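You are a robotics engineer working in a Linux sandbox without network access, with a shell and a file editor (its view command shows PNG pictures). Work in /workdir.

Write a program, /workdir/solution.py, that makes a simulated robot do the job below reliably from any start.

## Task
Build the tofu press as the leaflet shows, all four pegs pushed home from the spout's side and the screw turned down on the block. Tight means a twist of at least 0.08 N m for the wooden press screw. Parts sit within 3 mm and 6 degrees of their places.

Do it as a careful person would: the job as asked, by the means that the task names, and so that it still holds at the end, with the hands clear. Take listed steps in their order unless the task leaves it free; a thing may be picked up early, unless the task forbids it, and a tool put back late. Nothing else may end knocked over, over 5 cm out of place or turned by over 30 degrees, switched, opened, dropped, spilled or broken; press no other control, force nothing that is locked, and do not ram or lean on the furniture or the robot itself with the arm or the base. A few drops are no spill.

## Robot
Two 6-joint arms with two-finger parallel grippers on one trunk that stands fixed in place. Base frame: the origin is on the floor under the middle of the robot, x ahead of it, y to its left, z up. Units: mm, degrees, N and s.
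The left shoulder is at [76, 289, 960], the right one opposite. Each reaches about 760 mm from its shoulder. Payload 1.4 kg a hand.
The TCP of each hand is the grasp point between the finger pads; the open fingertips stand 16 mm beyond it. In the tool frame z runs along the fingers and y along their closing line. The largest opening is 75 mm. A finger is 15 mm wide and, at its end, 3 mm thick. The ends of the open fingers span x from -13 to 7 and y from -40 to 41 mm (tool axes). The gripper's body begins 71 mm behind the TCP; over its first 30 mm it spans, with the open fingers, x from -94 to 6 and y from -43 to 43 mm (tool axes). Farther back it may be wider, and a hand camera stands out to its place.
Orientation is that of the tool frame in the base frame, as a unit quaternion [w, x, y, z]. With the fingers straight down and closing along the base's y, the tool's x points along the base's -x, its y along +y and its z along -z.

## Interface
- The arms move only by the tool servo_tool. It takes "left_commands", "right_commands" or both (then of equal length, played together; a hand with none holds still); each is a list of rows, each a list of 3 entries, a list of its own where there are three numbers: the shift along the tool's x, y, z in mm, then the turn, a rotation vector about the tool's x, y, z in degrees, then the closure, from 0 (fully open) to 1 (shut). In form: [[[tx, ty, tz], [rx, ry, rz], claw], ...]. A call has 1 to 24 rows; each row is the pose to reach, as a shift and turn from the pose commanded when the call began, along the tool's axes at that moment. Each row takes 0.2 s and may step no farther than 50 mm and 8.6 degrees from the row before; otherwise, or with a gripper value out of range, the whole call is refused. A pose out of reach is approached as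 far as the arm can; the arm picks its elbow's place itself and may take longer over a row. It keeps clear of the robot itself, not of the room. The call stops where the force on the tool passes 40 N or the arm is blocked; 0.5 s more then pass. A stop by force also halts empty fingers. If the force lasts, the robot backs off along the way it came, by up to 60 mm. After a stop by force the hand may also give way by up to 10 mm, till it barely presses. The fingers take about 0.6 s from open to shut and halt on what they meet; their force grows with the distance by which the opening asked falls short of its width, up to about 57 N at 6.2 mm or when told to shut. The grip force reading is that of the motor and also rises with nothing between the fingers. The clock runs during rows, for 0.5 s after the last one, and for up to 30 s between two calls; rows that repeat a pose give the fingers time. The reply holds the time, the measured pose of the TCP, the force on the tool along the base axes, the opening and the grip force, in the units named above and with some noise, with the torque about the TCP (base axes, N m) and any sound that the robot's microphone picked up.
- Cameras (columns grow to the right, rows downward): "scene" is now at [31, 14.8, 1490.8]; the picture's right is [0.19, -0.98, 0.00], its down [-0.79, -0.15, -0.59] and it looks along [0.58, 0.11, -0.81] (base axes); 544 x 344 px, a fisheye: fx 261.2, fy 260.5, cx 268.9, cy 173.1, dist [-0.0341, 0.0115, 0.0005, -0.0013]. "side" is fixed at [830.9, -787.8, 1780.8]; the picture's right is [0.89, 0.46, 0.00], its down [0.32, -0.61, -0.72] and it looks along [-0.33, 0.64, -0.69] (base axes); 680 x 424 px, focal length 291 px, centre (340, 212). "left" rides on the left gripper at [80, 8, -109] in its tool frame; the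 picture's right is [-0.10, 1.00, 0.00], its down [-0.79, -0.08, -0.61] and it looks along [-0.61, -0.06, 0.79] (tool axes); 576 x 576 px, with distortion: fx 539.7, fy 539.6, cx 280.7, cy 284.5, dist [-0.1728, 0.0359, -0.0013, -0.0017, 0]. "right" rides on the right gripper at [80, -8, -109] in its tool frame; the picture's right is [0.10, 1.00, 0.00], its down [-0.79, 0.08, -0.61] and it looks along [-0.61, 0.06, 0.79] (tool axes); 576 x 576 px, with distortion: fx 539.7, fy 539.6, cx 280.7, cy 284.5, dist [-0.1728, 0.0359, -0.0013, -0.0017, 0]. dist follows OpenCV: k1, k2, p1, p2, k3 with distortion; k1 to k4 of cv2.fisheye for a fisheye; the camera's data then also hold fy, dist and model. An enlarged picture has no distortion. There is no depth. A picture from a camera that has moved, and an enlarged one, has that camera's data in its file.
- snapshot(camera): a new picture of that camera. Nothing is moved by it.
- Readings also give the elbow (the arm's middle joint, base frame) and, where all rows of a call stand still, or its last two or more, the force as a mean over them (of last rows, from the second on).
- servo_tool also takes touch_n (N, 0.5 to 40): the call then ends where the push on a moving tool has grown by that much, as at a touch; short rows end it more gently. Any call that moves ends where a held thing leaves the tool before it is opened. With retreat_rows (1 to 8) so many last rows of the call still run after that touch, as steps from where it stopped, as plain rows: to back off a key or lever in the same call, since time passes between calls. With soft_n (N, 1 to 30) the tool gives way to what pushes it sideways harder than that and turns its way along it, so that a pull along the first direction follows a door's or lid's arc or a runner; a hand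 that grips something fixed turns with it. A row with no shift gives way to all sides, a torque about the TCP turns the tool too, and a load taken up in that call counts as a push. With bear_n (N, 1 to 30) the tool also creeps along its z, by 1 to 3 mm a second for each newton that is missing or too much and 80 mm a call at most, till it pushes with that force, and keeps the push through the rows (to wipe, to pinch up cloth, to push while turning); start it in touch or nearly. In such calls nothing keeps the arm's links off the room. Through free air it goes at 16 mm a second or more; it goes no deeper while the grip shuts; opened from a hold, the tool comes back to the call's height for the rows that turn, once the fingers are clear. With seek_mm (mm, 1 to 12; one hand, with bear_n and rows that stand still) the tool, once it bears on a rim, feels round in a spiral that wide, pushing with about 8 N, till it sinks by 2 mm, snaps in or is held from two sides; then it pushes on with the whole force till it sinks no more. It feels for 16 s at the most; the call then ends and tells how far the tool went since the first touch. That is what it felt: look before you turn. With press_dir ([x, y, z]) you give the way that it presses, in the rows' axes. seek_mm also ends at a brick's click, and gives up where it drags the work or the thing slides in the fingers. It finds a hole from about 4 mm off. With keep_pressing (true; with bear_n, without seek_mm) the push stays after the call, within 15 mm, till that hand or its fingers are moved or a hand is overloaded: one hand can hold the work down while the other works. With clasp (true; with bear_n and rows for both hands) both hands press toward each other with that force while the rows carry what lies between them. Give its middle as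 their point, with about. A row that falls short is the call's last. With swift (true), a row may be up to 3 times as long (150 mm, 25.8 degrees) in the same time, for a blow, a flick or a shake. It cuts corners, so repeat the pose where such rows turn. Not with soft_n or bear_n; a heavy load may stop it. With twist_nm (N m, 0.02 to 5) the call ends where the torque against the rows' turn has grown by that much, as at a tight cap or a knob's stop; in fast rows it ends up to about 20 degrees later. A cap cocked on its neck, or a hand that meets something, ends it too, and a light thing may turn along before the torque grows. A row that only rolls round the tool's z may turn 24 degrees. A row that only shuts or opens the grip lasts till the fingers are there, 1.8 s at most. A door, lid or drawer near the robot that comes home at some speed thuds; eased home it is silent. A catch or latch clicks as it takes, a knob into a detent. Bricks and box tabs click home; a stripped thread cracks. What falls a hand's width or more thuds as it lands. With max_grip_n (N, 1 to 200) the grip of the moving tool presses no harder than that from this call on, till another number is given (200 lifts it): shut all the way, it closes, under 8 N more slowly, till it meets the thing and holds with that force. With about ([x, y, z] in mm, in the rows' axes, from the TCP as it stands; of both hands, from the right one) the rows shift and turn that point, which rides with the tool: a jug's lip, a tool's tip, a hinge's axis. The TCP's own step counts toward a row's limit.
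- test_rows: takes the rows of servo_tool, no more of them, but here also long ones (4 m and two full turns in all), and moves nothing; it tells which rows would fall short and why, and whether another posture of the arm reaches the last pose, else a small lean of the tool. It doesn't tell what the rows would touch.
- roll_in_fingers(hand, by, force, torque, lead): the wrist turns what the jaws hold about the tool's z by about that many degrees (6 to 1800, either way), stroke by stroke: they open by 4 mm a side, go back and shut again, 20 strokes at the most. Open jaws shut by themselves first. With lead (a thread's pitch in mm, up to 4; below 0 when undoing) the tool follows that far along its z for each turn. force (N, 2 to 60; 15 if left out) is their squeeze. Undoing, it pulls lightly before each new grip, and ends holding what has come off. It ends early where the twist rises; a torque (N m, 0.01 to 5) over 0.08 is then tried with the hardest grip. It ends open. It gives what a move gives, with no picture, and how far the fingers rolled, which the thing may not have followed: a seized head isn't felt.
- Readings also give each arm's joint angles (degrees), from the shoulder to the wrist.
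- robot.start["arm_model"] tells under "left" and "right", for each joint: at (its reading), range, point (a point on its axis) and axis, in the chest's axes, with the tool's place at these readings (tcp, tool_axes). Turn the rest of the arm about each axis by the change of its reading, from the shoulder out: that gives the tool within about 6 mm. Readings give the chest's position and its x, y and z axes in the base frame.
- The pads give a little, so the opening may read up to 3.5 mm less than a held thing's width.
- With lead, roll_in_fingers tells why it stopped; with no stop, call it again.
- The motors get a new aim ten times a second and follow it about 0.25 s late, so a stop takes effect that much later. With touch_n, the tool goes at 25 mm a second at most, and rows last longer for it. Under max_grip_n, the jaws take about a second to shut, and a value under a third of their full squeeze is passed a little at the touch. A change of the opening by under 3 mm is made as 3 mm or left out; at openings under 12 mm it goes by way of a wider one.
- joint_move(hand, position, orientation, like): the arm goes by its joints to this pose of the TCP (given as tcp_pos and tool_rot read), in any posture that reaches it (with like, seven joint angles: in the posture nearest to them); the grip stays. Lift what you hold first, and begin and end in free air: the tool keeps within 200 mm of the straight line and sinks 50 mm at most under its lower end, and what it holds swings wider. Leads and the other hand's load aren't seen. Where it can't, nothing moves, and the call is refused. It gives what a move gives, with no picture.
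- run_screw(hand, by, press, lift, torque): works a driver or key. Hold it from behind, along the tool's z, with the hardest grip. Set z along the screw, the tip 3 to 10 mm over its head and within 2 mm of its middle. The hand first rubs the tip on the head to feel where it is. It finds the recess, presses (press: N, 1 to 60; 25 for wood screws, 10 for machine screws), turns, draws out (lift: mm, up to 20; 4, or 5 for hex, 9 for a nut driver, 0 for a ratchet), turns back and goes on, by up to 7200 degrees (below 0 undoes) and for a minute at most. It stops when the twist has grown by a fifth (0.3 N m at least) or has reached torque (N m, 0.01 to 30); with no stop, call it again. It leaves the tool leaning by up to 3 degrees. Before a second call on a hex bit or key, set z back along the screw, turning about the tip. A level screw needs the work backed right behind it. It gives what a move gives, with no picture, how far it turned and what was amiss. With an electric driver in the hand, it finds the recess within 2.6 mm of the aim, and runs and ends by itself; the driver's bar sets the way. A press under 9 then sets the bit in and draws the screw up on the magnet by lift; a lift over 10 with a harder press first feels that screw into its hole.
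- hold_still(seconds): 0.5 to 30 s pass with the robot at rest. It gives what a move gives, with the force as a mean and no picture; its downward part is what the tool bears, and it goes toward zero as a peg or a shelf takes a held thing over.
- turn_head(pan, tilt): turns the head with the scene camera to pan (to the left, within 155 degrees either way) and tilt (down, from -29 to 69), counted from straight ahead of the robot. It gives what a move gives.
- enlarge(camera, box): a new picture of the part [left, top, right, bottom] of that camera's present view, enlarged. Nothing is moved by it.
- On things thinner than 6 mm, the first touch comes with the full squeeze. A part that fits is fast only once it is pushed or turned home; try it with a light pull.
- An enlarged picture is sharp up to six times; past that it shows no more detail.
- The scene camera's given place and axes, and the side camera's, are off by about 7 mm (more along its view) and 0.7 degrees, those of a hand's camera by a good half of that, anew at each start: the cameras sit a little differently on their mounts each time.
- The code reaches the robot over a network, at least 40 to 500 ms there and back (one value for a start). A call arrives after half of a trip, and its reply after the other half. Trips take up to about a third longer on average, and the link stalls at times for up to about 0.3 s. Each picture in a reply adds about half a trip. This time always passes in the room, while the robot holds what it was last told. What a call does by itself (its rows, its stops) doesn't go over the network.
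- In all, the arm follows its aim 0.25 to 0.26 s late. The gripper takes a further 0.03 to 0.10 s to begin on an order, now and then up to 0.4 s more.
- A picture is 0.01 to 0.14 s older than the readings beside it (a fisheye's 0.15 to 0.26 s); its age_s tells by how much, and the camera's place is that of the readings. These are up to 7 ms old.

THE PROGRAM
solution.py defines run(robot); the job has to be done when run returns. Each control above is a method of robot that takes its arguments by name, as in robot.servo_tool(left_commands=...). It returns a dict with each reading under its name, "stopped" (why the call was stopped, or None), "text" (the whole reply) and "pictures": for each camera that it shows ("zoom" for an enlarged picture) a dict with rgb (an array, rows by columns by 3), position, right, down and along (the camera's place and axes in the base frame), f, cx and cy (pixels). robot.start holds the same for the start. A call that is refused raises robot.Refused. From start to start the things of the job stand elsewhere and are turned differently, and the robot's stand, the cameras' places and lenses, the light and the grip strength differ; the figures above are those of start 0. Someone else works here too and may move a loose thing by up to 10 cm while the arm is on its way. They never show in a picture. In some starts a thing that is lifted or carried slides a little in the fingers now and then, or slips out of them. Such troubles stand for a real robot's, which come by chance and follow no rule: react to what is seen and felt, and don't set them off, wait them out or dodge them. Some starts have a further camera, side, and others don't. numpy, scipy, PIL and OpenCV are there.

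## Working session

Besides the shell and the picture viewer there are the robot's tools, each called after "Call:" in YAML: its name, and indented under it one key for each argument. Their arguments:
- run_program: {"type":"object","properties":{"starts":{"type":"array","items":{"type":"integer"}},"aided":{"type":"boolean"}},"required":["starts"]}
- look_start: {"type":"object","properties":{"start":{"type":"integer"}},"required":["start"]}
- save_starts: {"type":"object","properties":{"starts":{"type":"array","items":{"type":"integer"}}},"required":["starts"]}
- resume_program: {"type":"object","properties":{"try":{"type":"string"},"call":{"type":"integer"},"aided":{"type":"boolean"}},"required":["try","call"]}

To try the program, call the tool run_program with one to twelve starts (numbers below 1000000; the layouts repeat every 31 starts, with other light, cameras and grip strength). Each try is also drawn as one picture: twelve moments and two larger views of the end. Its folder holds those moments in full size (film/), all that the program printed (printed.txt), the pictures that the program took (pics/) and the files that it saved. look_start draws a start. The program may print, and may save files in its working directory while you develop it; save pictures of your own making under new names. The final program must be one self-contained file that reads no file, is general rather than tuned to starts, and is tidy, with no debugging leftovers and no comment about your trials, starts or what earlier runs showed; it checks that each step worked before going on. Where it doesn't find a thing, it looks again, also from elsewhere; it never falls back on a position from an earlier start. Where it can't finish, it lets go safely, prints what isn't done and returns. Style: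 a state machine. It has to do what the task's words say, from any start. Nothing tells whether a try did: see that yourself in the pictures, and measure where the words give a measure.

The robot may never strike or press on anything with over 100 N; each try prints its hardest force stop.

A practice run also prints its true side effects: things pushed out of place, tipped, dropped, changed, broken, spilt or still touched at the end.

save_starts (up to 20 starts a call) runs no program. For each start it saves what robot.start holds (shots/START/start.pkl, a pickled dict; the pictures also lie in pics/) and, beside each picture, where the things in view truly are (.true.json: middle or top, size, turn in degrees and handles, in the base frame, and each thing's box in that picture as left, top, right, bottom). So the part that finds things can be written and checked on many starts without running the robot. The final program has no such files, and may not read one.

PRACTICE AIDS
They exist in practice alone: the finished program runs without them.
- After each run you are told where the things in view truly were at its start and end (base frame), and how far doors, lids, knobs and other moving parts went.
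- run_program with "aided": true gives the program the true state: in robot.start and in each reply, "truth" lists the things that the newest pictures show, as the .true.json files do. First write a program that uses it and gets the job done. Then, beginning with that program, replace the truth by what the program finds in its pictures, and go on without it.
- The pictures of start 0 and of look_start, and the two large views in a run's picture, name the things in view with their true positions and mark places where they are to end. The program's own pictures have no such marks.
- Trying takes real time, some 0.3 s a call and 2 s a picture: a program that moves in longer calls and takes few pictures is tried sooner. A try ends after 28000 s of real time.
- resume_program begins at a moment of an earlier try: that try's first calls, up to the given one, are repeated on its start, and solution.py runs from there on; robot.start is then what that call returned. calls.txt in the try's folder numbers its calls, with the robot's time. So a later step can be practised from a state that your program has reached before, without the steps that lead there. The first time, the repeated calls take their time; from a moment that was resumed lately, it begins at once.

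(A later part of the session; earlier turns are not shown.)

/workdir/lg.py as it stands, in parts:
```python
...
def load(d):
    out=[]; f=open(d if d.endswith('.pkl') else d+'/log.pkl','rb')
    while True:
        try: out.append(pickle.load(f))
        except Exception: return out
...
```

View /workdir/pics/m.png

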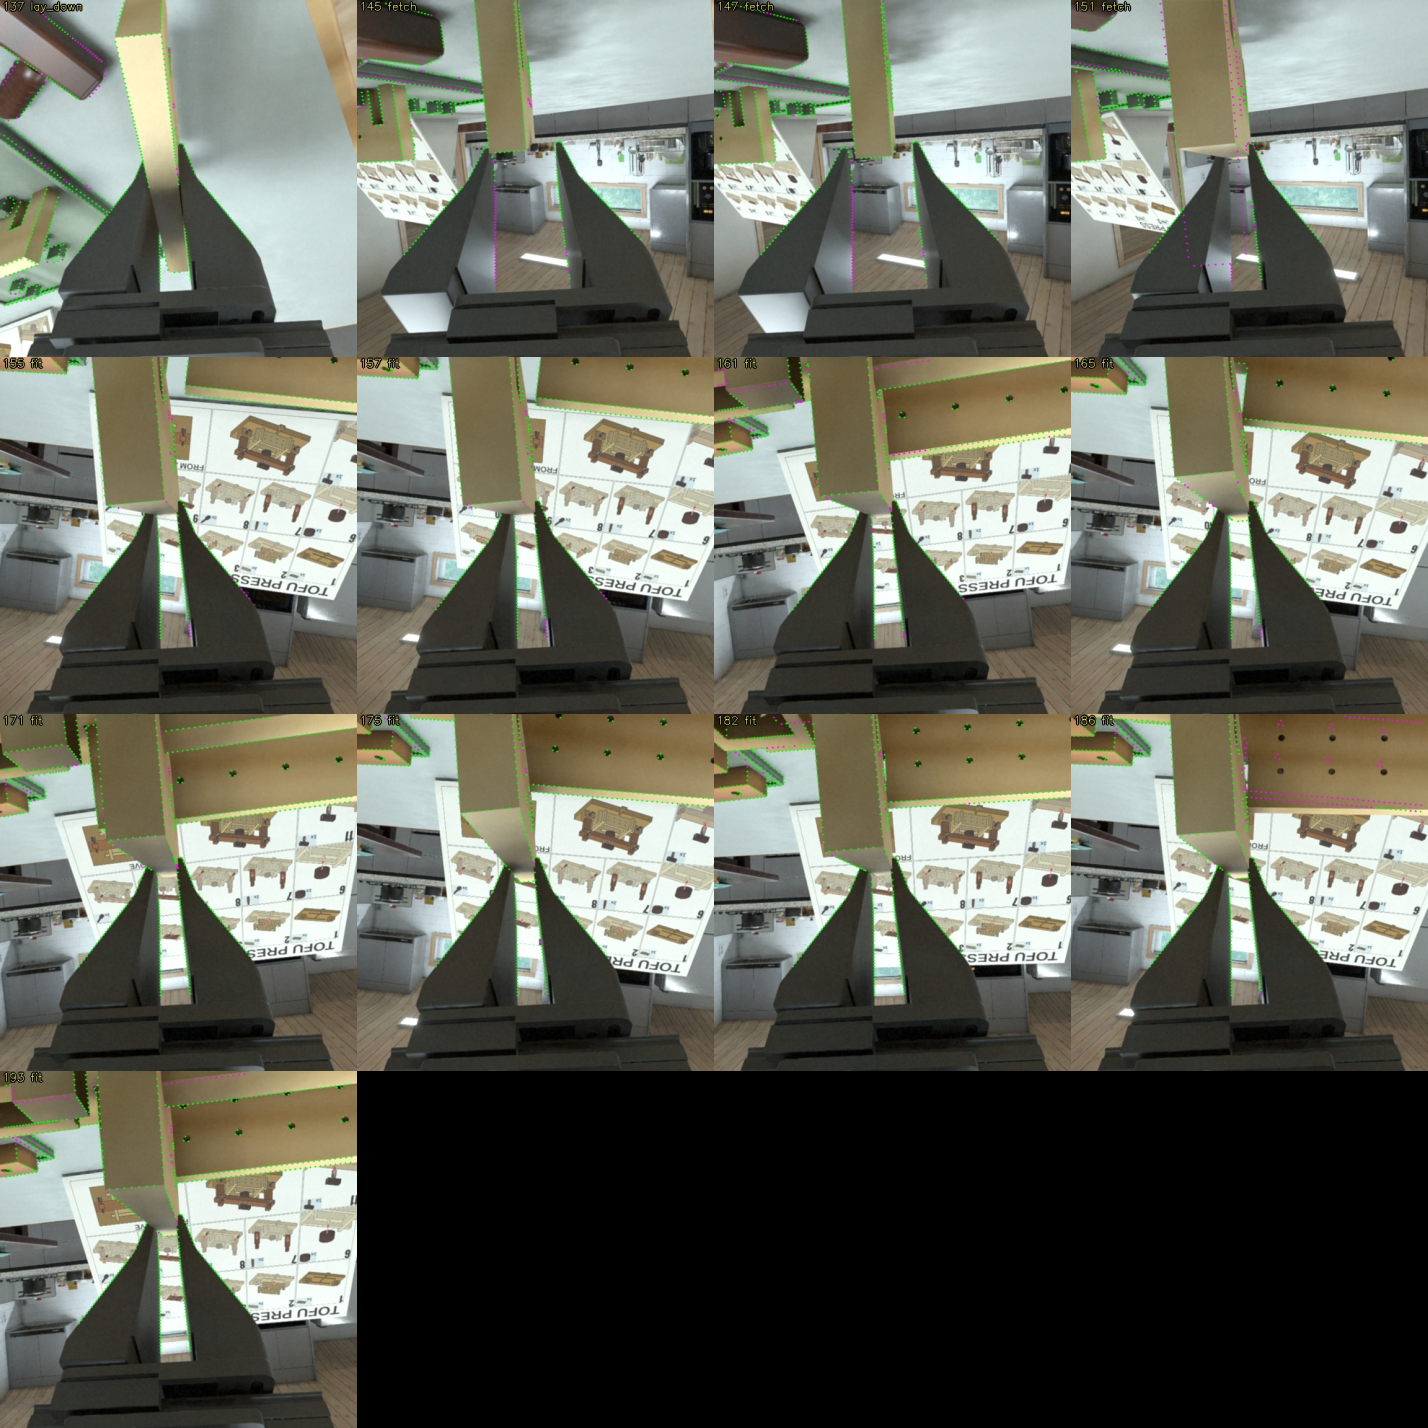

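```bash
cd /workdir; cat src/40_arm.py; cat lg.py | head -40
```

```text
# ---------------------------------------------------------------- the arms

def about(axis, degrees):
    """Rotation matrices about one of the axes, for any array of angles."""
    angle = np.radians(degrees)
    R = np.zeros(np.shape(angle) + (3, 3))
    a, b = (axis + 1) % 3, (axis + 2) % 3
    R[..., axis, axis] = 1
    R[..., a, a] = R[..., b, b] = np.cos(angle)
    R[..., b, a], R[..., a, b] = np.sin(angle), -np.sin(angle)
    return R


def frames(p, R):
    T = np.zeros(np.broadcast_shapes(np.shape(p)[:-1], np.shape(R)[:-2]) + (4, 4))
    T[..., :3, :3], T[..., :3, 3], T[..., 3, 3] = R, p, 1
    return T


class Linkage:
    """Kinematics of one arm, from its first joint; all methods but the Jacobian take arrays of postures or poses."""
    LIMITS = np.array([[-148, 173], [-88, 118], [13.76, 175], [-88, 88], [2, 178], [-118, 118]])
    LINKS, SHOULDER, KINK, TCP = vec(264, 252.24, 74), 20.0, 13.76, vec(44, 0, 166.3)

    def __init__(self, side):
        self.side = side

    def points(self, q):
        """Shoulder, elbow, and both wrist joints."""
        slopes = np.radians(np.cumsum(q[..., 1:4], -1) - vec(0, self.KINK, 0))
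        out, up = (np.cumsum(np.insert(self.LINKS * f(slopes), 0, 0, -1), -1) for f in (np.sin, np.cos))
        out, bearing = out + self.SHOULDER, np.radians(self.side * q[..., :1])
        return np.stack([out * np.cos(bearing), out * np.sin(bearing), up], -1)

    def forward(self, q):
        R = (about(2, self.side * q[..., 0]) @ about(1, q[..., 1:4].sum(-1))
             @ about(0, self.side * (q[..., 4] - 90)) @ about(2, self.side * q[..., 5]))
        return frames(self.points(q)[..., 3, :] + R @ self.TCP, R)

    def solve(self, T):
        """Joint angles for tool poses, and the room (degrees, or mm of reach) that they leave."""
        wrist = T[..., :3, 3] - T[..., :3, :3] @ self.TCP
        bearing = np.degrees(np.arctan2(wrist[..., 1], wrist[..., 0]))
        R = about(2, -bearing) @ T[..., :3, :3]
        roll = -np.degrees(np.arcsin(np.clip(R[..., 1, 2], -1, 1)))
        pitch = (np.degrees(np.arctan2(R[..., 0, 2], R[..., 2, 2])) + 30) % 360 - 30
        R = about(0, -roll) @ about(1, -pitch) @ R
        spin = np.degrees(np.arctan2(R[..., 1, 0], R[..., 0, 0]))
        upper, fore, last = self.LINKS
        out = np.hypot(wrist[..., 0], wrist[..., 1]) - self.SHOULDER - last * np.sin(np.radians(pitch))
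        up = wrist[..., 2] - last * np.cos(np.radians(pitch))
        span = np.hypot(out, up)
        bend = np.arccos(np.clip((span ** 2 - upper ** 2 - fore ** 2) / (2 * upper * fore), -1, 1))
        lift = np.degrees(np.arctan2(out, up) - np.arctan2(fore * np.sin(bend), upper + fore * np.cos(bend)))
        elbow = np.degrees(bend) + self.KINK
        q = np.stack([self.side * bearing, lift, elbow, pitch - lift - elbow, 90 + self.side * roll, self.side * spin], -1)
        return q, np.minimum(upper + fore - span, self.room(q) + 99 * (span > upper + fore))

    def room(self, q):
        return np.minimum(q - self.LIMITS[:, 0], self.LIMITS[:, 1] - q).min(-1)

    def jacobian(self, q, origin):
        """Motion (mm, radians) about an origin for a degree of each joint."""
        plane = about(2, self.side * q[0])
        roll = plane @ about(1, q[1:4].sum())[:, 0]
        axes = np.radians([self.side * EZ, plane[:, 1], plane[:, 1], plane[:, 1], self.side * roll,
                           self.side * self.forward(q)[:3, 2]])
        pivots = np.vstack([0 * EZ, self.points(q)[[0, 1, 2, 3, 3]]])
        return np.vstack([np.cross(axes, origin - pivots).T, axes.T])


class Joints(Node):
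    """The tool's frame on an arm; its six uncertain numbers are what the joints' readings are off by."""

    def __init__(self, belief, linkage, stand):
        super().__init__(belief, "joints", np.eye(4), stand)
        self.linkage, self.q, self.offset = linkage, np.zeros(6), np.zeros(6)

    def twist(self, origin):
        stand = self.parent.world()
        return np.kron(np.eye(2), stand[:3, :3]) @ self.linkage.jacobian(self.q + self.offset, carry(inverse(stand), origin))

    def nudge(self, step):
        self.state = self.offset + step

    @property
    def state(self):
        return self.offset

    @state.setter
    def state(self, offset):
        self.offset, self.pose = offset, self.linkage.forward(self.q + offset)


class Trouble(Exception):
    """Something did not go as planned; the state machine takes stock and goes on from there."""


class Arm:
    """An arm with its hand and camera. Poses are true ones; postures are in terms of the readings."""
    FRICTION = vec(0.38, 0.75, 0.55, 0.38, 0.4, 0.36)
    STIFFNESS = vec(1.4, 1.4, 1.4, 0.175, 0.175, 0.175)
    OFFSETS = vec(0.15, 0.7, 0.35, 2.5, 1.4, 2.5)
    WOBBLE, PLAY = vec(0.7, 0.4, 0.6, 0.08, 0.08, 0.08), 0.11
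    OPEN, TRUNK = 75.0, vec(155, 420, 930)
    BULK = np.array([(85, 0, -115, 35), (-90, 0, -85, 20), (-44, 0, -166, 40)] + [(x, s * 55, -70, 15) for x in (-90, 0) for s in BOTH])

    def __init__(self, world, name, side):
        start, belief = world.robot.start, world.belief
        self.world, self.name, self.side = world, name, side
        self.linkage, self.root = Linkage(side), vec(*start["chest position"]) + vec(60, -300 * side, 0)
        self.stand = Node(belief, "stand", frame(self.root, turn((0, -0.6, 0))))
        self.joints = Joints(belief, self.linkage, self.stand)
        self.hand = Node(belief, name, np.eye(4), self.joints)
        self.mount = inverse(self._tool(start)) @ camera_pose(start["pictures"][name])
        self.eye = Node(belief, name, self.mount.copy(), self.hand)
        self.fingers = [Fixture(shape, self.hand) for shape in FINGERS]
        self.limbs = [Fixture(shape, self.stand) for shape in (LIMB, LIMB, WRIST)]
        self.covers = self.fingers + [Fixture(PALM, self.hand), Fixture(CUFFS[side], self.hand)] + self.limbs
        self.stand.loosen([9, 4, 3, 0.35, 0.4, 0.45])
        self.joints.loosen(self.OFFSETS)
        self.hand.loosen(self.WOBBLE)
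        self.eye.loosen([4, 2.5, 4.5, 0.3, 0.3, 0.3])
        self.bias, self.friction = np.zeros(6), self.FRICTION.copy()
        self.claw, self.held, self.load, self.span = 0.0, None, 0.0, 0.0
        self.read(start)
        self.aim = self.q
        self.parking = self.linkage.solve(frame(vec(170, -230 * side, 50), np.diag([-1.0, 1, -1])))[0]

    def _tool(self, reply):
        w, x, y, z = reply[self.name + "_tool_rot"]
        return frame(reply[self.name + "_tcp_pos"], Rotation.from_quat([x, y, z, w]).as_matrix())

    @property
    def q(self):
        return self.joints.q

    @property
    def pose(self):
        return self.hand.world()

    @property
    def parked(self):
        return np.abs(self.q - self.parking).max() < 8

    def read(self, reply):
        self.width = reply[self.name + "_gripper_width"]
        for finger, side in zip(self.fingers, BOTH):
            finger.pose = frame((0, side * self.width / 2, 0))
        self.note(self._tool(reply))

    def note(self, tool):
        """Take in a reading of the tool's pose; a move lets the hand stray anew, mostly by the first joint's play."""
        q = self.linkage.solve(shifted(tool, -self.root))[0]
        step, self.joints.q = np.abs(q - self.q), q
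        self.joints.nudge(0)
        T = self.joints.pose
        swing = np.append(np.radians(np.cross(EZ, T[:3, 3])) @ T[:3, :3], T[2, :3])
        self.hand.fade(np.exp(-0.5 * min(step.max(), 1) - step.max() / 8), np.c_[np.diag(self.WOBBLE), self.PLAY * swing])
        self.joints.loosen(0.015 * np.sqrt(step))
        points = self.linkage.points(self.q)
        for limb, a, b in zip(self.limbs, points, points[1:3]):
            along = unit(b - a)
            across = unit(np.cross(EZ, points[2]))
            limb.pose = frame(a, np.c_[np.cross(across, along), across, along])
        self.limbs[2].pose = inverse(self.stand.pose) @ self.wrist(self.pose)

    def wrist(self, T):
        """Frames of the link that carries the wrist's motors, for tool poses."""
        centre = T[..., :3, 3] - T[..., :3, :3] @ Linkage.TCP
        across = unit(np.cross(EZ, centre - self.stand.pose[:3, 3]))
        axis = unit(np.cross(across, T[..., :3, 2]))
        return frames(centre, np.stack([axis, across, np.cross(axis, across)], -1))

    def solve(self, T):
        """Postures for true tool poses, and the room that they leave."""
        q, room = self.linkage.solve(inverse(self.stand.pose) @ T @ inverse(self.hand.pose))
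        q = q - self.joints.offset
        return q, np.minimum(np.minimum(room, self.linkage.room(q)), self.off_trunk(q))

    def off_trunk(self, q):
        """How far the hand and its camera keep from the robot's trunk."""
        T = self.linkage.forward(q)
        centres = self.BULK[:, :3] @ np.swapaxes(T[..., :3, :3], -1, -2) + T[..., None, :3, 3] + self.root
        excess = np.maximum(np.abs(centres) - self.TRUNK, 0)
        return (np.linalg.norm(excess, axis=-1) - self.BULK[:, 3]).min(-1)

    def forward(self, q):
        return self.stand.pose @ self.linkage.forward(q + self.joints.offset) @ self.hand.pose

    def give(self, q, force, point):
        """By how much the soft joints yield when a point of the tool exerts a force."""
        rows = self.linkage.jacobian(q, carry(self.linkage.forward(q), point))[:3]
        return np.degrees(force @ rows) / 1000 / self.STIFFNESS

    def spaced(self, start, path, shift, rot):
        """The path with points put in, so that no step is longer than this."""
        out = []
        for q in path:
            poses = self.linkage.forward(np.linspace(start, q, 9))
            moved = np.linalg.norm(np.diff(poses[:, :3, 3], axis=0), axis=1).max()
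            spun = np.linalg.norm(turn_of(poses[1:, :3, :3] @ poses[:-1, :3, :3].transpose(0, 2, 1)), axis=1).max()
            count = int(max(8 * moved / shift, 8 * spun / rot, np.abs(q - start).max() / (1.5 * rot)) + 1)
            out += list(np.linspace(start, q, count + 1)[1:])
            start = q
        return out

    def send(self, aims, **options):
        """Play joint aims, with the claw as it is set."""
        aims = self.spaced(self.aim, aims, 46, 8)
        while aims:
            chunk, aims = aims[:24], aims[24:]
            poses = inverse(self.linkage.forward(self.aim)) @ self.linkage.forward(np.array(chunk))
            rows = [[T[:3, 3].tolist(), turn_of(T).tolist(), self.claw] for T in poses]
            reply = self.world.servo(**{self.name + "_commands": rows}, **options)
            if reply["stopped"] or "out of reach" in reply["text"]:
                self.anchor(reply)
                raise Trouble(f"the {self.name} arm was stopped: {reply['stopped'] or 'out of reach'}")
            self.aim = chunk[-1]

    def anchor(self, reply):
        """After a move that was cut short, aim at where the arm is, so that the aim is known again."""
        self.aim = self.q
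        self.read(self.world.robot.joint_move(hand=self.name, position=list(reply[self.name + "_tcp_pos"]),
                                              orientation=list(reply[self.name + "_tool_rot"]),
                                              like=list(reply[self.name + "_joint angles"])))

    def follow(self, path, push=None, free=True, **options):
        """Run through postures, aiming ahead by the joints' friction and by what bears the load.

        A push is a force and the point of the tool that is to exert it; it builds up over the first rows.
        After a move through free air, what the joints missed by is learnt.
        """
        if not len(path):
            return
        aims, way, last = [], np.zeros(6), self.q
        for k, q in enumerate(path):
            moving = np.abs(q - last) > 0.04
            way, last = np.where(moving, np.sign(q - last), way), np.where(moving, q, last)
            aim = q + self.bias
            if self.held:
                aim = aim + self.give(q, self.load * EZ, carry(self.held.pose, self.held.kind.centre))
            lead = self.friction * way
            if push:
                extra = self.give(q, *push) * min((k + 1) / 2, 1)
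                aim, lead = aim + extra, np.where(np.abs(extra) > 0.5, self.friction * np.sign(extra), lead)
            aims.append(aim + lead)
        aims.append(aims[-1] if push else aim)
        self.send(np.clip(aims, self.linkage.LIMITS[:, 0] + vec(1, 1, 5, 1, 1, 1), self.linkage.LIMITS[:, 1] - 1), **options)
        if free:
            missed = np.clip(path[-1] - self.q, -0.8, 0.8)
            self.bias = np.clip(self.bias + 0.35 * missed, -2.5, 2.5)
            self.friction = np.clip(self.friction + 0.08 * missed * way, 0.6 * self.FRICTION, 1.5 * self.FRICTION)

    def glide(self, poses, pace=8.0, **how):
        """Move the tool along straight lines through poses, by about so many mm a row."""
        stations, last = [], self.pose
        for T in poses:
            shift, rot = gap(last, T)
            count = int(max(length(shift), 1.5 * length(rot)) / pace + 1)
            stations += [between(last, T, (k + 1) / count) for k in range(count)]
            last = T
        path, room = self.solve(np.array(stations))
        if how.get("free", True) and room[len(room) // 2:].min() < -3:
            raise Trouble(f"the {self.name} arm does not reach")
        self.follow(path, **how)

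    def settle(self, T, within, tries=4, points=None):
        """Correct until the tool, or some points that ride with it, are this near to a pose."""
        points = vec(0, 0, 10)[None] if points is None else points
        for k in range(tries + 1):
            if (np.abs(carry(T, points) - carry(self.pose, points)) < within).all():
                return True
            if k < tries:
                self.glide([T], 4)
        return False

    def jaws(self, opening, force=200):
        """Set the fingers' opening; at zero they shut on what is between them."""
        self.claw = float(np.clip(1 - opening / self.OPEN, 0, 1))
        self.send([self.aim], max_grip_n=force)

    def ease(self):
        """Stop pushing: aim at where the arm is."""
        self.send([self.q + self.bias] * 2)
import pickle,cv2,numpy as np
def load(d):
    out=[]; f=open(d if d.endswith('.pkl') else d+'/log.pkl','rb')
    while True:
        try: out.append(pickle.load(f))
        except Exception: return out
def pic(c):
    c=dict(c); c['rgb']=cv2.imdecode(c['jpg'],1); return c
def shots(L,cam=None):
    """(camera, picture, last readings)"""
    last=None; out=[]
    for n,kw,r,dt in L:
        if 'left_tcp_pos' in r: last=r
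        if n=='enlarge' and (cam is None or kw['camera']==cam): out.append((kw['camera'],pic(r['pictures']['zoom']),last))
    return out
def sheet(ims,cols,name,scale=1):
    ims=[cv2.resize(i,None,fx=scale,fy=scale,interpolation=cv2.INTER_AREA if scale<1 else cv2.INTER_CUBIC) for i in ims]
    H=max(i.shape[0] for i in ims); W=max(i.shape[1] for i in ims); M=np.zeros(((len(ims)+cols-1)//cols*H,cols*W,3),np.uint8)
    for k,i in enumerate(ims): M[k//cols*H:k//cols*H+i.shape[0],k%cols*W:k%cols*W+i.shape[1]]=i
    cv2.imwrite('/workdir/pics/'+name+'.png',M[:,:,::-1])
```

```bash
cd /workdir; sed -n 154,200p runs/023_start30/calls.txt | cut -c1-260; cat src/x_dev.py | head -80
```

```text
154 291.9 s servo_tool
155 292.0 s enlarge
156 293.9 s servo_tool
157 294.0 s enlarge
158 294.3 s enlarge
159 298.6 s servo_tool
160 299.8 s servo_tool
161 300.0 s enlarge
162 300.4 s enlarge
163 302.8 s servo_tool
164 305.4 s servo_tool
165 305.6 s enlarge
166 306.3 s enlarge
167 308.0 s servo_tool
168 309.0 s servo_tool
169 312.9 s servo_tool
170 314.3 s servo_tool
171 314.4 s enlarge
172 314.8 s enlarge
173 317.3 s servo_tool
174 319.7 s servo_tool
175 319.9 s enlarge
176 320.6 s enlarge
177 322.4 s servo_tool
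178 323.5 s servo_tool
179 324.5 s servo_tool
180 328.6 s servo_tool
181 330.0 s servo_tool
182 330.1 s enlarge
183 331.2 s enlarge
184 333.4 s servo_tool
185 335.5 s servo_tool
186 335.6 s enlarge
187 336.8 s enlarge
188 337.1 s enlarge
189 339.2 s servo_tool
190 340.3 s servo_tool
191 343.9 s servo_tool
192 345.6 s servo_tool
193 345.7 s enlarge
194 346.2 s enlarge
195 348.9 s servo_tool
196 358.0 s servo_tool
197 360.0 s servo_tool
198 360.2 s enlarge
199 361.0 s enlarge
200 363.5 s servo_tool


# ================================================================ development only
import pickle, time, os, io, traceback
np.set_printoptions(precision=1, suppress=True, linewidth=200)
_JQ = [cv2.IMWRITE_JPEG_QUALITY, 97, cv2.IMWRITE_JPEG_SAMPLING_FACTOR, cv2.IMWRITE_JPEG_SAMPLING_FACTOR_444]
def _table():
    t = {k: v for k, v in globals().items() if isinstance(v, (type, Shape, Step)) and k[0] != '_'}
    for n in ('KINDS', 'STEPS', 'FINGERS'):
        for i, v in enumerate(globals()[n]): t[(n, i)] = v
    return t
_T = _table(); _I = {id(v): k for k, v in _T.items()}; _T['CUFF'] = CUFFS[1]
def dumps(obj, robot):
    f = io.BytesIO(); p = pickle.Pickler(f, 4)
    p.persistent_id = lambda o: 'robot' if o is robot else _I.get(id(o))
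    p.dump(obj); return f.getvalue()
def loads(data, robot):
    u = pickle.Unpickler(io.BytesIO(data)); u.persistent_load = lambda k: robot if k == 'robot' else _T[k]
    o = u.load(); w = o[0] if isinstance(o, tuple) else getattr(o, 'world', o); w.__dict__.setdefault('changed', False)
    for a in w.arms:
        a.covers[3].shape = CUFFS[a.side]
        if len(a.limbs) < 3: a.limbs.append(Fixture(WRIST, a.stand, inverse(a.stand.pose) @ a.wrist(a.pose))); a.covers.append(a.limbs[-1])
    return o
class Logged:
    def __init__(s, robot, n=0):
        s._r = robot; s.Refused = robot.Refused; s.start = robot.start; s.n = n; s.clock = 0; s.truth = None; s.lifts = 0; s.fresh = False
        s._f = open('log.pkl', 'wb'); s.txt = open('dev.txt', 'w'); s._put('start', {}, robot.start)
        os.makedirs('ov', exist_ok=True); os.makedirs('ck', exist_ok=True)
    def _put(s, name, kw, r):
        d = {k: v for k, v in r.items() if k != 'pictures'}; s.last = r; s.clock = r.get('clock', s.clock); d['n'] = s.n
        d['pictures'] = {k: dict({a: b for a, b in c.items() if a != 'rgb'}, jpg=cv2.imencode('.jpg', c['rgb'], _JQ)[1]) for k, c in r.get('pictures', {}).items()}
        pickle.dump((name, kw, d, 0), s._f); s._f.flush()
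    def say(s, *a): print('%4d %6.1f' % (s.n, s.clock), *a, file=s.txt, flush=True)
    def __getattr__(s, name):
        def call(**kw):
            try: r = getattr(s._r, name)(**kw)
            except s.Refused as e: s.say('REFUSED', name, e); raise
            s.n += 1; s._put(name, kw, r)
            if r.get('stopped'): s.say('STOPPED', r['stopped'])
            t = r.get('text', '')
            for line in t.split('\n'):
                if any(k in line.lower() for k in ('thud', 'click', 'crack', 'sound', 'heard')): s.say('SOUND', line[:200])
            return r
        return call
def overlay(picture, bodies, covers=(), text=''):
    im = np.clip(picture.rgb, 0, 255); im = (255 * (np.clip(im / np.percentile(im, 99), 0, 1)) ** 0.8).astype(np.uint8)
    m = Marks(picture, list(bodies), covers)
    if len(m.point):
        o, w = picture.edges_near(m, 4); q = (w * np.exp(-0.5 * (o / 1.3) ** 2)).max(1)
        for p, k in zip(m.pixel, q):
            cv2.circle(im, (int(p[0] * 16), int(p[1] * 16)), 14, (0, 255, 0) if k > .35 else (255, 0, 255), -1, cv2.LINE_AA, 4)
    cv2.putText(im, text, (3, 16), 0, .6, (0, 0, 0), 3); cv2.putText(im, text, (3, 16), 0, .6, (255, 255, 0), 1)
    return im
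def _wrap(cls, name):
    def deco(f):
        old = getattr(cls, name); setattr(cls, name, lambda s, *a, **k: f(old, s, *a, **k))
    return deco
def _rel(f):
    T = f.relative(); return 'rel %s %s tips %s' % (T[:3, 3], turn_of(T), carry(T, f.step.tip + np.append(f.step.corner * f.signs, 0)) - f.step.tip - np.append(f.step.corner * f.signs, 0))
def instrument():
    @_wrap(World, 'picture')
    def _(old, w, *a, **k):
        w.robot.pic = old(w, *a, **k); return w.robot.pic
    @_wrap(World, '_fitted')
    def _(old, w, *a, **k):
        fit = old(w, *a, **k); w.robot.fits.append(fit); return fit
    @_wrap(World, 'look')
    def _(old, w, arm=None, *a, **k):
        r = w.robot; r.fits = []; open('ck/l%04d.pkl' % (r.n + 1), 'wb').write(dumps((w, arm, a, k), r)); t = time.process_time()
        before = {p: p.pose for p in w.known()}; hand = arm and arm.pose
        v = old(w, arm, *a, **k); t = time.process_time() - t; sc = {}
        for f in r.fits:
            for b in f.count:
                if f.count[b] >= 10: sc[b] = f.scores()[b]
        moved = ' '.join('%s%s%s' % (p.name[:5], *gap(before[p], p.pose)) for p in before if np.abs(carry(before[p], p.shape.corners) - carry(p.pose, p.shape.corners)).max() > 1.5)
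        r.say('  look', arm.name if arm else 'head', '%.1fs' % t, ' '.join('%s%s%d' % (getattr(b, 'name', 'F').replace(' board', '').replace(' tray', '')[:5], ':' if v.get(b, 1) > getattr(b, 'least', 0) else '!', 100 * x) for b, x in sc.items()), 'hand %s%s' % gap(hand, arm.pose) if arm else '', '|', moved)
        covers = [c for o in w.arms for c in o.covers if o is not arm]
        im = overlay(r.pic, w.known() + (arm.fingers if arm else []), covers, '%d %s' % (r.n, r.job.state))
        cv2.imwrite('ov/%04d.jpg' % r.n, im[:, :, ::-1]); return v
    @_wrap(World, 'study')
```

```bash
cd /workdir; cat > j1.py <<'E'
import sys,lg,numpy as np
np.set_printoptions(precision=1,suppress=True,linewidth=220)
L=lg.load('runs/'+sys.argv[1]); a,b=int(sys.argv[2]),int(sys.argv[3])
for n,kw,r,dt in L:
    if a<=r['n']<=b and n=='servo_tool':
        s='left' if 'left_commands' in kw else 'right'
        print(r['n'],len(kw[s+'_commands']),np.array(r[s+'_joint angles']),np.array(r[s+'_tcp_pos']),np.array(r[s+'_elbow']),np.array(r[s+'_force']),r['stopped'])
        if len(sys.argv)>4: print('    ',r['text'][:int(sys.argv[4])].replace('\n',' | '))
E
python j1.py 023_start30 153 197; python j1.py 023_start30 159 160 900
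```

```text
153 24 [ 48.2  51.6   0.   49.2  34.7 121.1  34.7] [ 517.2 -115.   948.8] [ 210.9  130.9 1124. ] [-0.7  0.9  0.4] None
154 8 [ 54.1  52.8   0.   55.5  26.6 127.3  41.1] [ 484.6 -154.2  918.8] [ 195.   112.9 1120.1] [ 2.8 -3.4  0.7] None
156 4 [ 54.1  52.6   0.   57.9  24.  128.   41. ] [ 485.5 -152.1  910.4] [ 194.9  114.1 1120.1] [ 0.3 -1.7 -0.4] None
159 17 [ 56.5  72.6   0.   17.2  50.2 134.4  37.3] [ 486.3 -168.6  914.9] [ 210.1   73.1 1038.8] [-1.2  0.9 -0.7] None
160 3 [ 56.3  74.7   0.   19.3  51.2 135.   37.2] [ 483.5 -156.1  879.9] [ 212.2   72.  1029.9] [ 0.5 -0.3  0. ] None
163 7 [ 56.3  74.5   0.   19.   54.7 135.6  37.3] [ 477.7 -146.1  879. ] [ 212.    72.1 1030.8] [0.5 0.3 0.3] None
164 10 [ 54.   53.8   0.   57.2  25.4 127.7  41.7] [ 484.3 -150.3  900. ] [ 196.9  112.  1115.9] [-0.4  1.1 -1.3] None
167 4 [ 53.3  55.    0.   50.8  31.5 125.1  42.2] [ 486.5 -153.1  913.4] [ 201.2  111.2 1110.9] [-0.4  2.5 -1.2] None
168 2 [ 53.3  54.9   0.   51.6  30.7 125.1  42.2] [ 487.  -152.6  910.7] [ 201.1  111.2 1112. ] [-0.8  1.2 -0.6] None
169 16 [ 55.5  74.5   0.   16.5  55.6 131.6  39. ] [ 479.7 -153.3  887.1] [ 215.    74.  1030.9] [ 1.1 -0.7  0.8] None
170 4 [ 55.8  76.2   0.   16.4  54.5 134.1  39.1] [ 482.7 -151.5  875. ] [ 215.2   70.9 1023. ] [0.5 1.6 3.6] None
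173 8 [ 55.6  73.7   0.   18.6  56.5 134.3  39.3] [ 478.7 -142.2  884.9] [ 213.9   73.9 1034.1] [ 1.8 -2.4 -1.3] None
174 9 [ 53.4  54.6   0.   55.   29.2 125.7  41.5] [ 482.6 -145.9  895.8] [ 199.8  111.2 1113.1] [-1.1  3.   0.2] None
177 5 [ 52.6  56.5   0.   46.7  35.7 122.2  42.7] [ 486.3 -153.7  912.7] [ 206.1  109.1 1105.8] [ 1.5 -1.2 -0.2] None
178 2 [ 52.7  56.5   0.   46.7  35.7 122.3  42.6] [ 485.7 -154.4  912.8] [ 205.   109.1 1105.8] [ 1.9 -2.1 -0.3] None
179 2 [ 52.5  56.5   0.   47.   35.5 122.2  42.7] [ 487.4 -152.6  912.1] [ 206.   110.  1105.9] [ 2.6 -3.7 -0.1] None
180 17 [ 55.4  71.6   0.   20.8  53.1 129.2  40.3] [ 477.9 -159.4  892.4] [ 214.2   76.9 1043. ] [ 1.3 -3.2  3. ] None
181 4 [ 55.2  73.9   0.   17.5  53.8 129.9  39.9] [ 482.4 -158.5  887.8] [ 216.    75.1 1033. ] [ 0.1 -0.1  4.9] None
184 4 [ 55.3  71.5   0.   21.9  51.2 129.8  40.1] [ 482.  -160.   890.5] [ 214.3   78.  1043.9] [ 2.7 -3.3  0.5] None
185 7 [ 54.3  53.4   0.   56.9  25.8 127.2  41.5] [ 481.4 -153.7  905. ] [ 195.   112.1 1118.1] [-1.   1.5 -1.7] None
189 6 [ 52.8  54.2   0.   52.7  29.6 124.6  42.5] [ 489.9 -151.2  913.1] [ 201.   113.2 1113.9] [ 1.1 -1.1 -1. ] None
190 2 [ 52.9  54.    0.   53.4  28.9 124.4  42.4] [ 488.5 -152.3  911.7] [ 200.8  114.  1115.1] [-0.2  0.1 -0.5] None
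191 15 [ 55.5  74.5   0.   18.7  54.2 131.8  39.3] [ 480.  -152.1  876.3] [ 215.    73.9 1030.9] [ 1.6 -1.3  1.8] None
192 5 [ 55.6  75.4   0.   17.2  54.6 132.3  39.4] [ 480.4 -153.2  876.2] [ 214.8   72.9 1026.9] [-0.3  2.   0.5] None
195 8 [ 55.6  74.6   0.   17.6  57.6 133.2  39.8] [ 476.5 -142.3  878.8] [ 215.1   73.9 1030.1] [ 2.  -1.7 -1.5] None
196 24 [-20.3  40.5   0.   73.5  31.2  57.5 -41.8] [592.5 428.5 907.9] [ 240.2  367.1 1160.9] [ 2.1  0.3 -0.1] None
197 7 [-24.5  45.1   0.   83.9  16.4  53.4 -46.1] [580.8 456.4 835.6] [ 247.9  386.1 1146.1] [-0.3  0.3 -0.5] None
159 17 [ 56.5  72.6   0.   17.2  50.2 134.4  37.3] [ 486.3 -168.6  914.9] [ 210.1   73.1 1038.8] [-1.2  0.9 -0.7] None
     clock: 298.6 | left_tcp_pos: [486.3, -168.6, 914.9] | left_tool_rot: [0.475, 0.017, 0.88, 0.012] | left_force: [-1.2, 0.9, -0.7] | left_ft_torque: [-0.03, -0.01, 0.0] | left_gripper_width: 10.7 | left_grasp_force: 50.2 | left_joint angles: [56.5, 72.6, 0.0, 17.2, 50.2, 134.4, 37.3] | left_elbow: [210.1, 73.1, 1038.8] | right_tcp_pos: [229.6, -530.5, 1010.8] | right_tool_rot: [0.001, 0.002, 1.0, -0.002] | right_force: [-1.0, -0.1, 0.6] | right_ft_torque: [-0.02, 0.02, -0.01] | right_gripper_width: 49.9 | right_grasp_force: 0.1 | right_joint angles: [-47.1, 9.4, 0.0, 87.4, 83.0, 90.1, -46.9] | right_elbow: [102.9, -345.9, 1220.0] | left joints allow a turn about the tool's z of: [0.0, -80.0] | chest position: [0.1, 0.0, 960.2] | chest axes: [[1.0, 0.0, 0.0], [0.0, 1.0, 0.0], [0.0, 0.0, 1.0]] | head pan, tilt: [0.1, 52.0]
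160 3 [ 56.3  74.7   0.   19.3  51.2 135.   37.2] [ 483.5 -156.1  879.9] [ 212.2   72.  1029.9] [ 0.5 -0.3  0. ] None
     clock: 299.8 | left_tcp_pos: [483.5, -156.1, 879.9] | left_tool_rot: [0.456, 0.034, 0.888, 0.049] | left_force: [0.5, -0.3, 0.0] | left_ft_torque: [-0.04, -0.07, -0.03] | left_gripper_width: 10.7 | left_grasp_force: 50.2 | left_joint angles: [56.3, 74.7, 0.0, 19.3, 51.2, 135.0, 37.2] | left_elbow: [212.2, 72.0, 1029.9] | right_tcp_pos: [229.6, -530.5, 1010.7] | right_tool_rot: [0.001, 0.002, 1.0, -0.002] | right_force: [0.2, 0.5, 0.2] | right_ft_torque: [-0.06, -0.02, -0.03] | right_gripper_width: 49.9 | right_grasp_force: 0.1 | right_joint angles: [-47.1, 9.4, 0.0, 87.4, 83.0, 90.1, -46.9] | right_elbow: [102.9, -345.9, 1220.0] | left joints allow a turn about the tool's z of: [0.0, -80.0] | chest position: [0.1, 0.0, 960.2] | chest axes: [[1.0, 0.0, 0.0], [0.0, 1.0, 0.0], [0.0, 0.0, 1.0]] | head pan, tilt: [0.1, 52.0]
```

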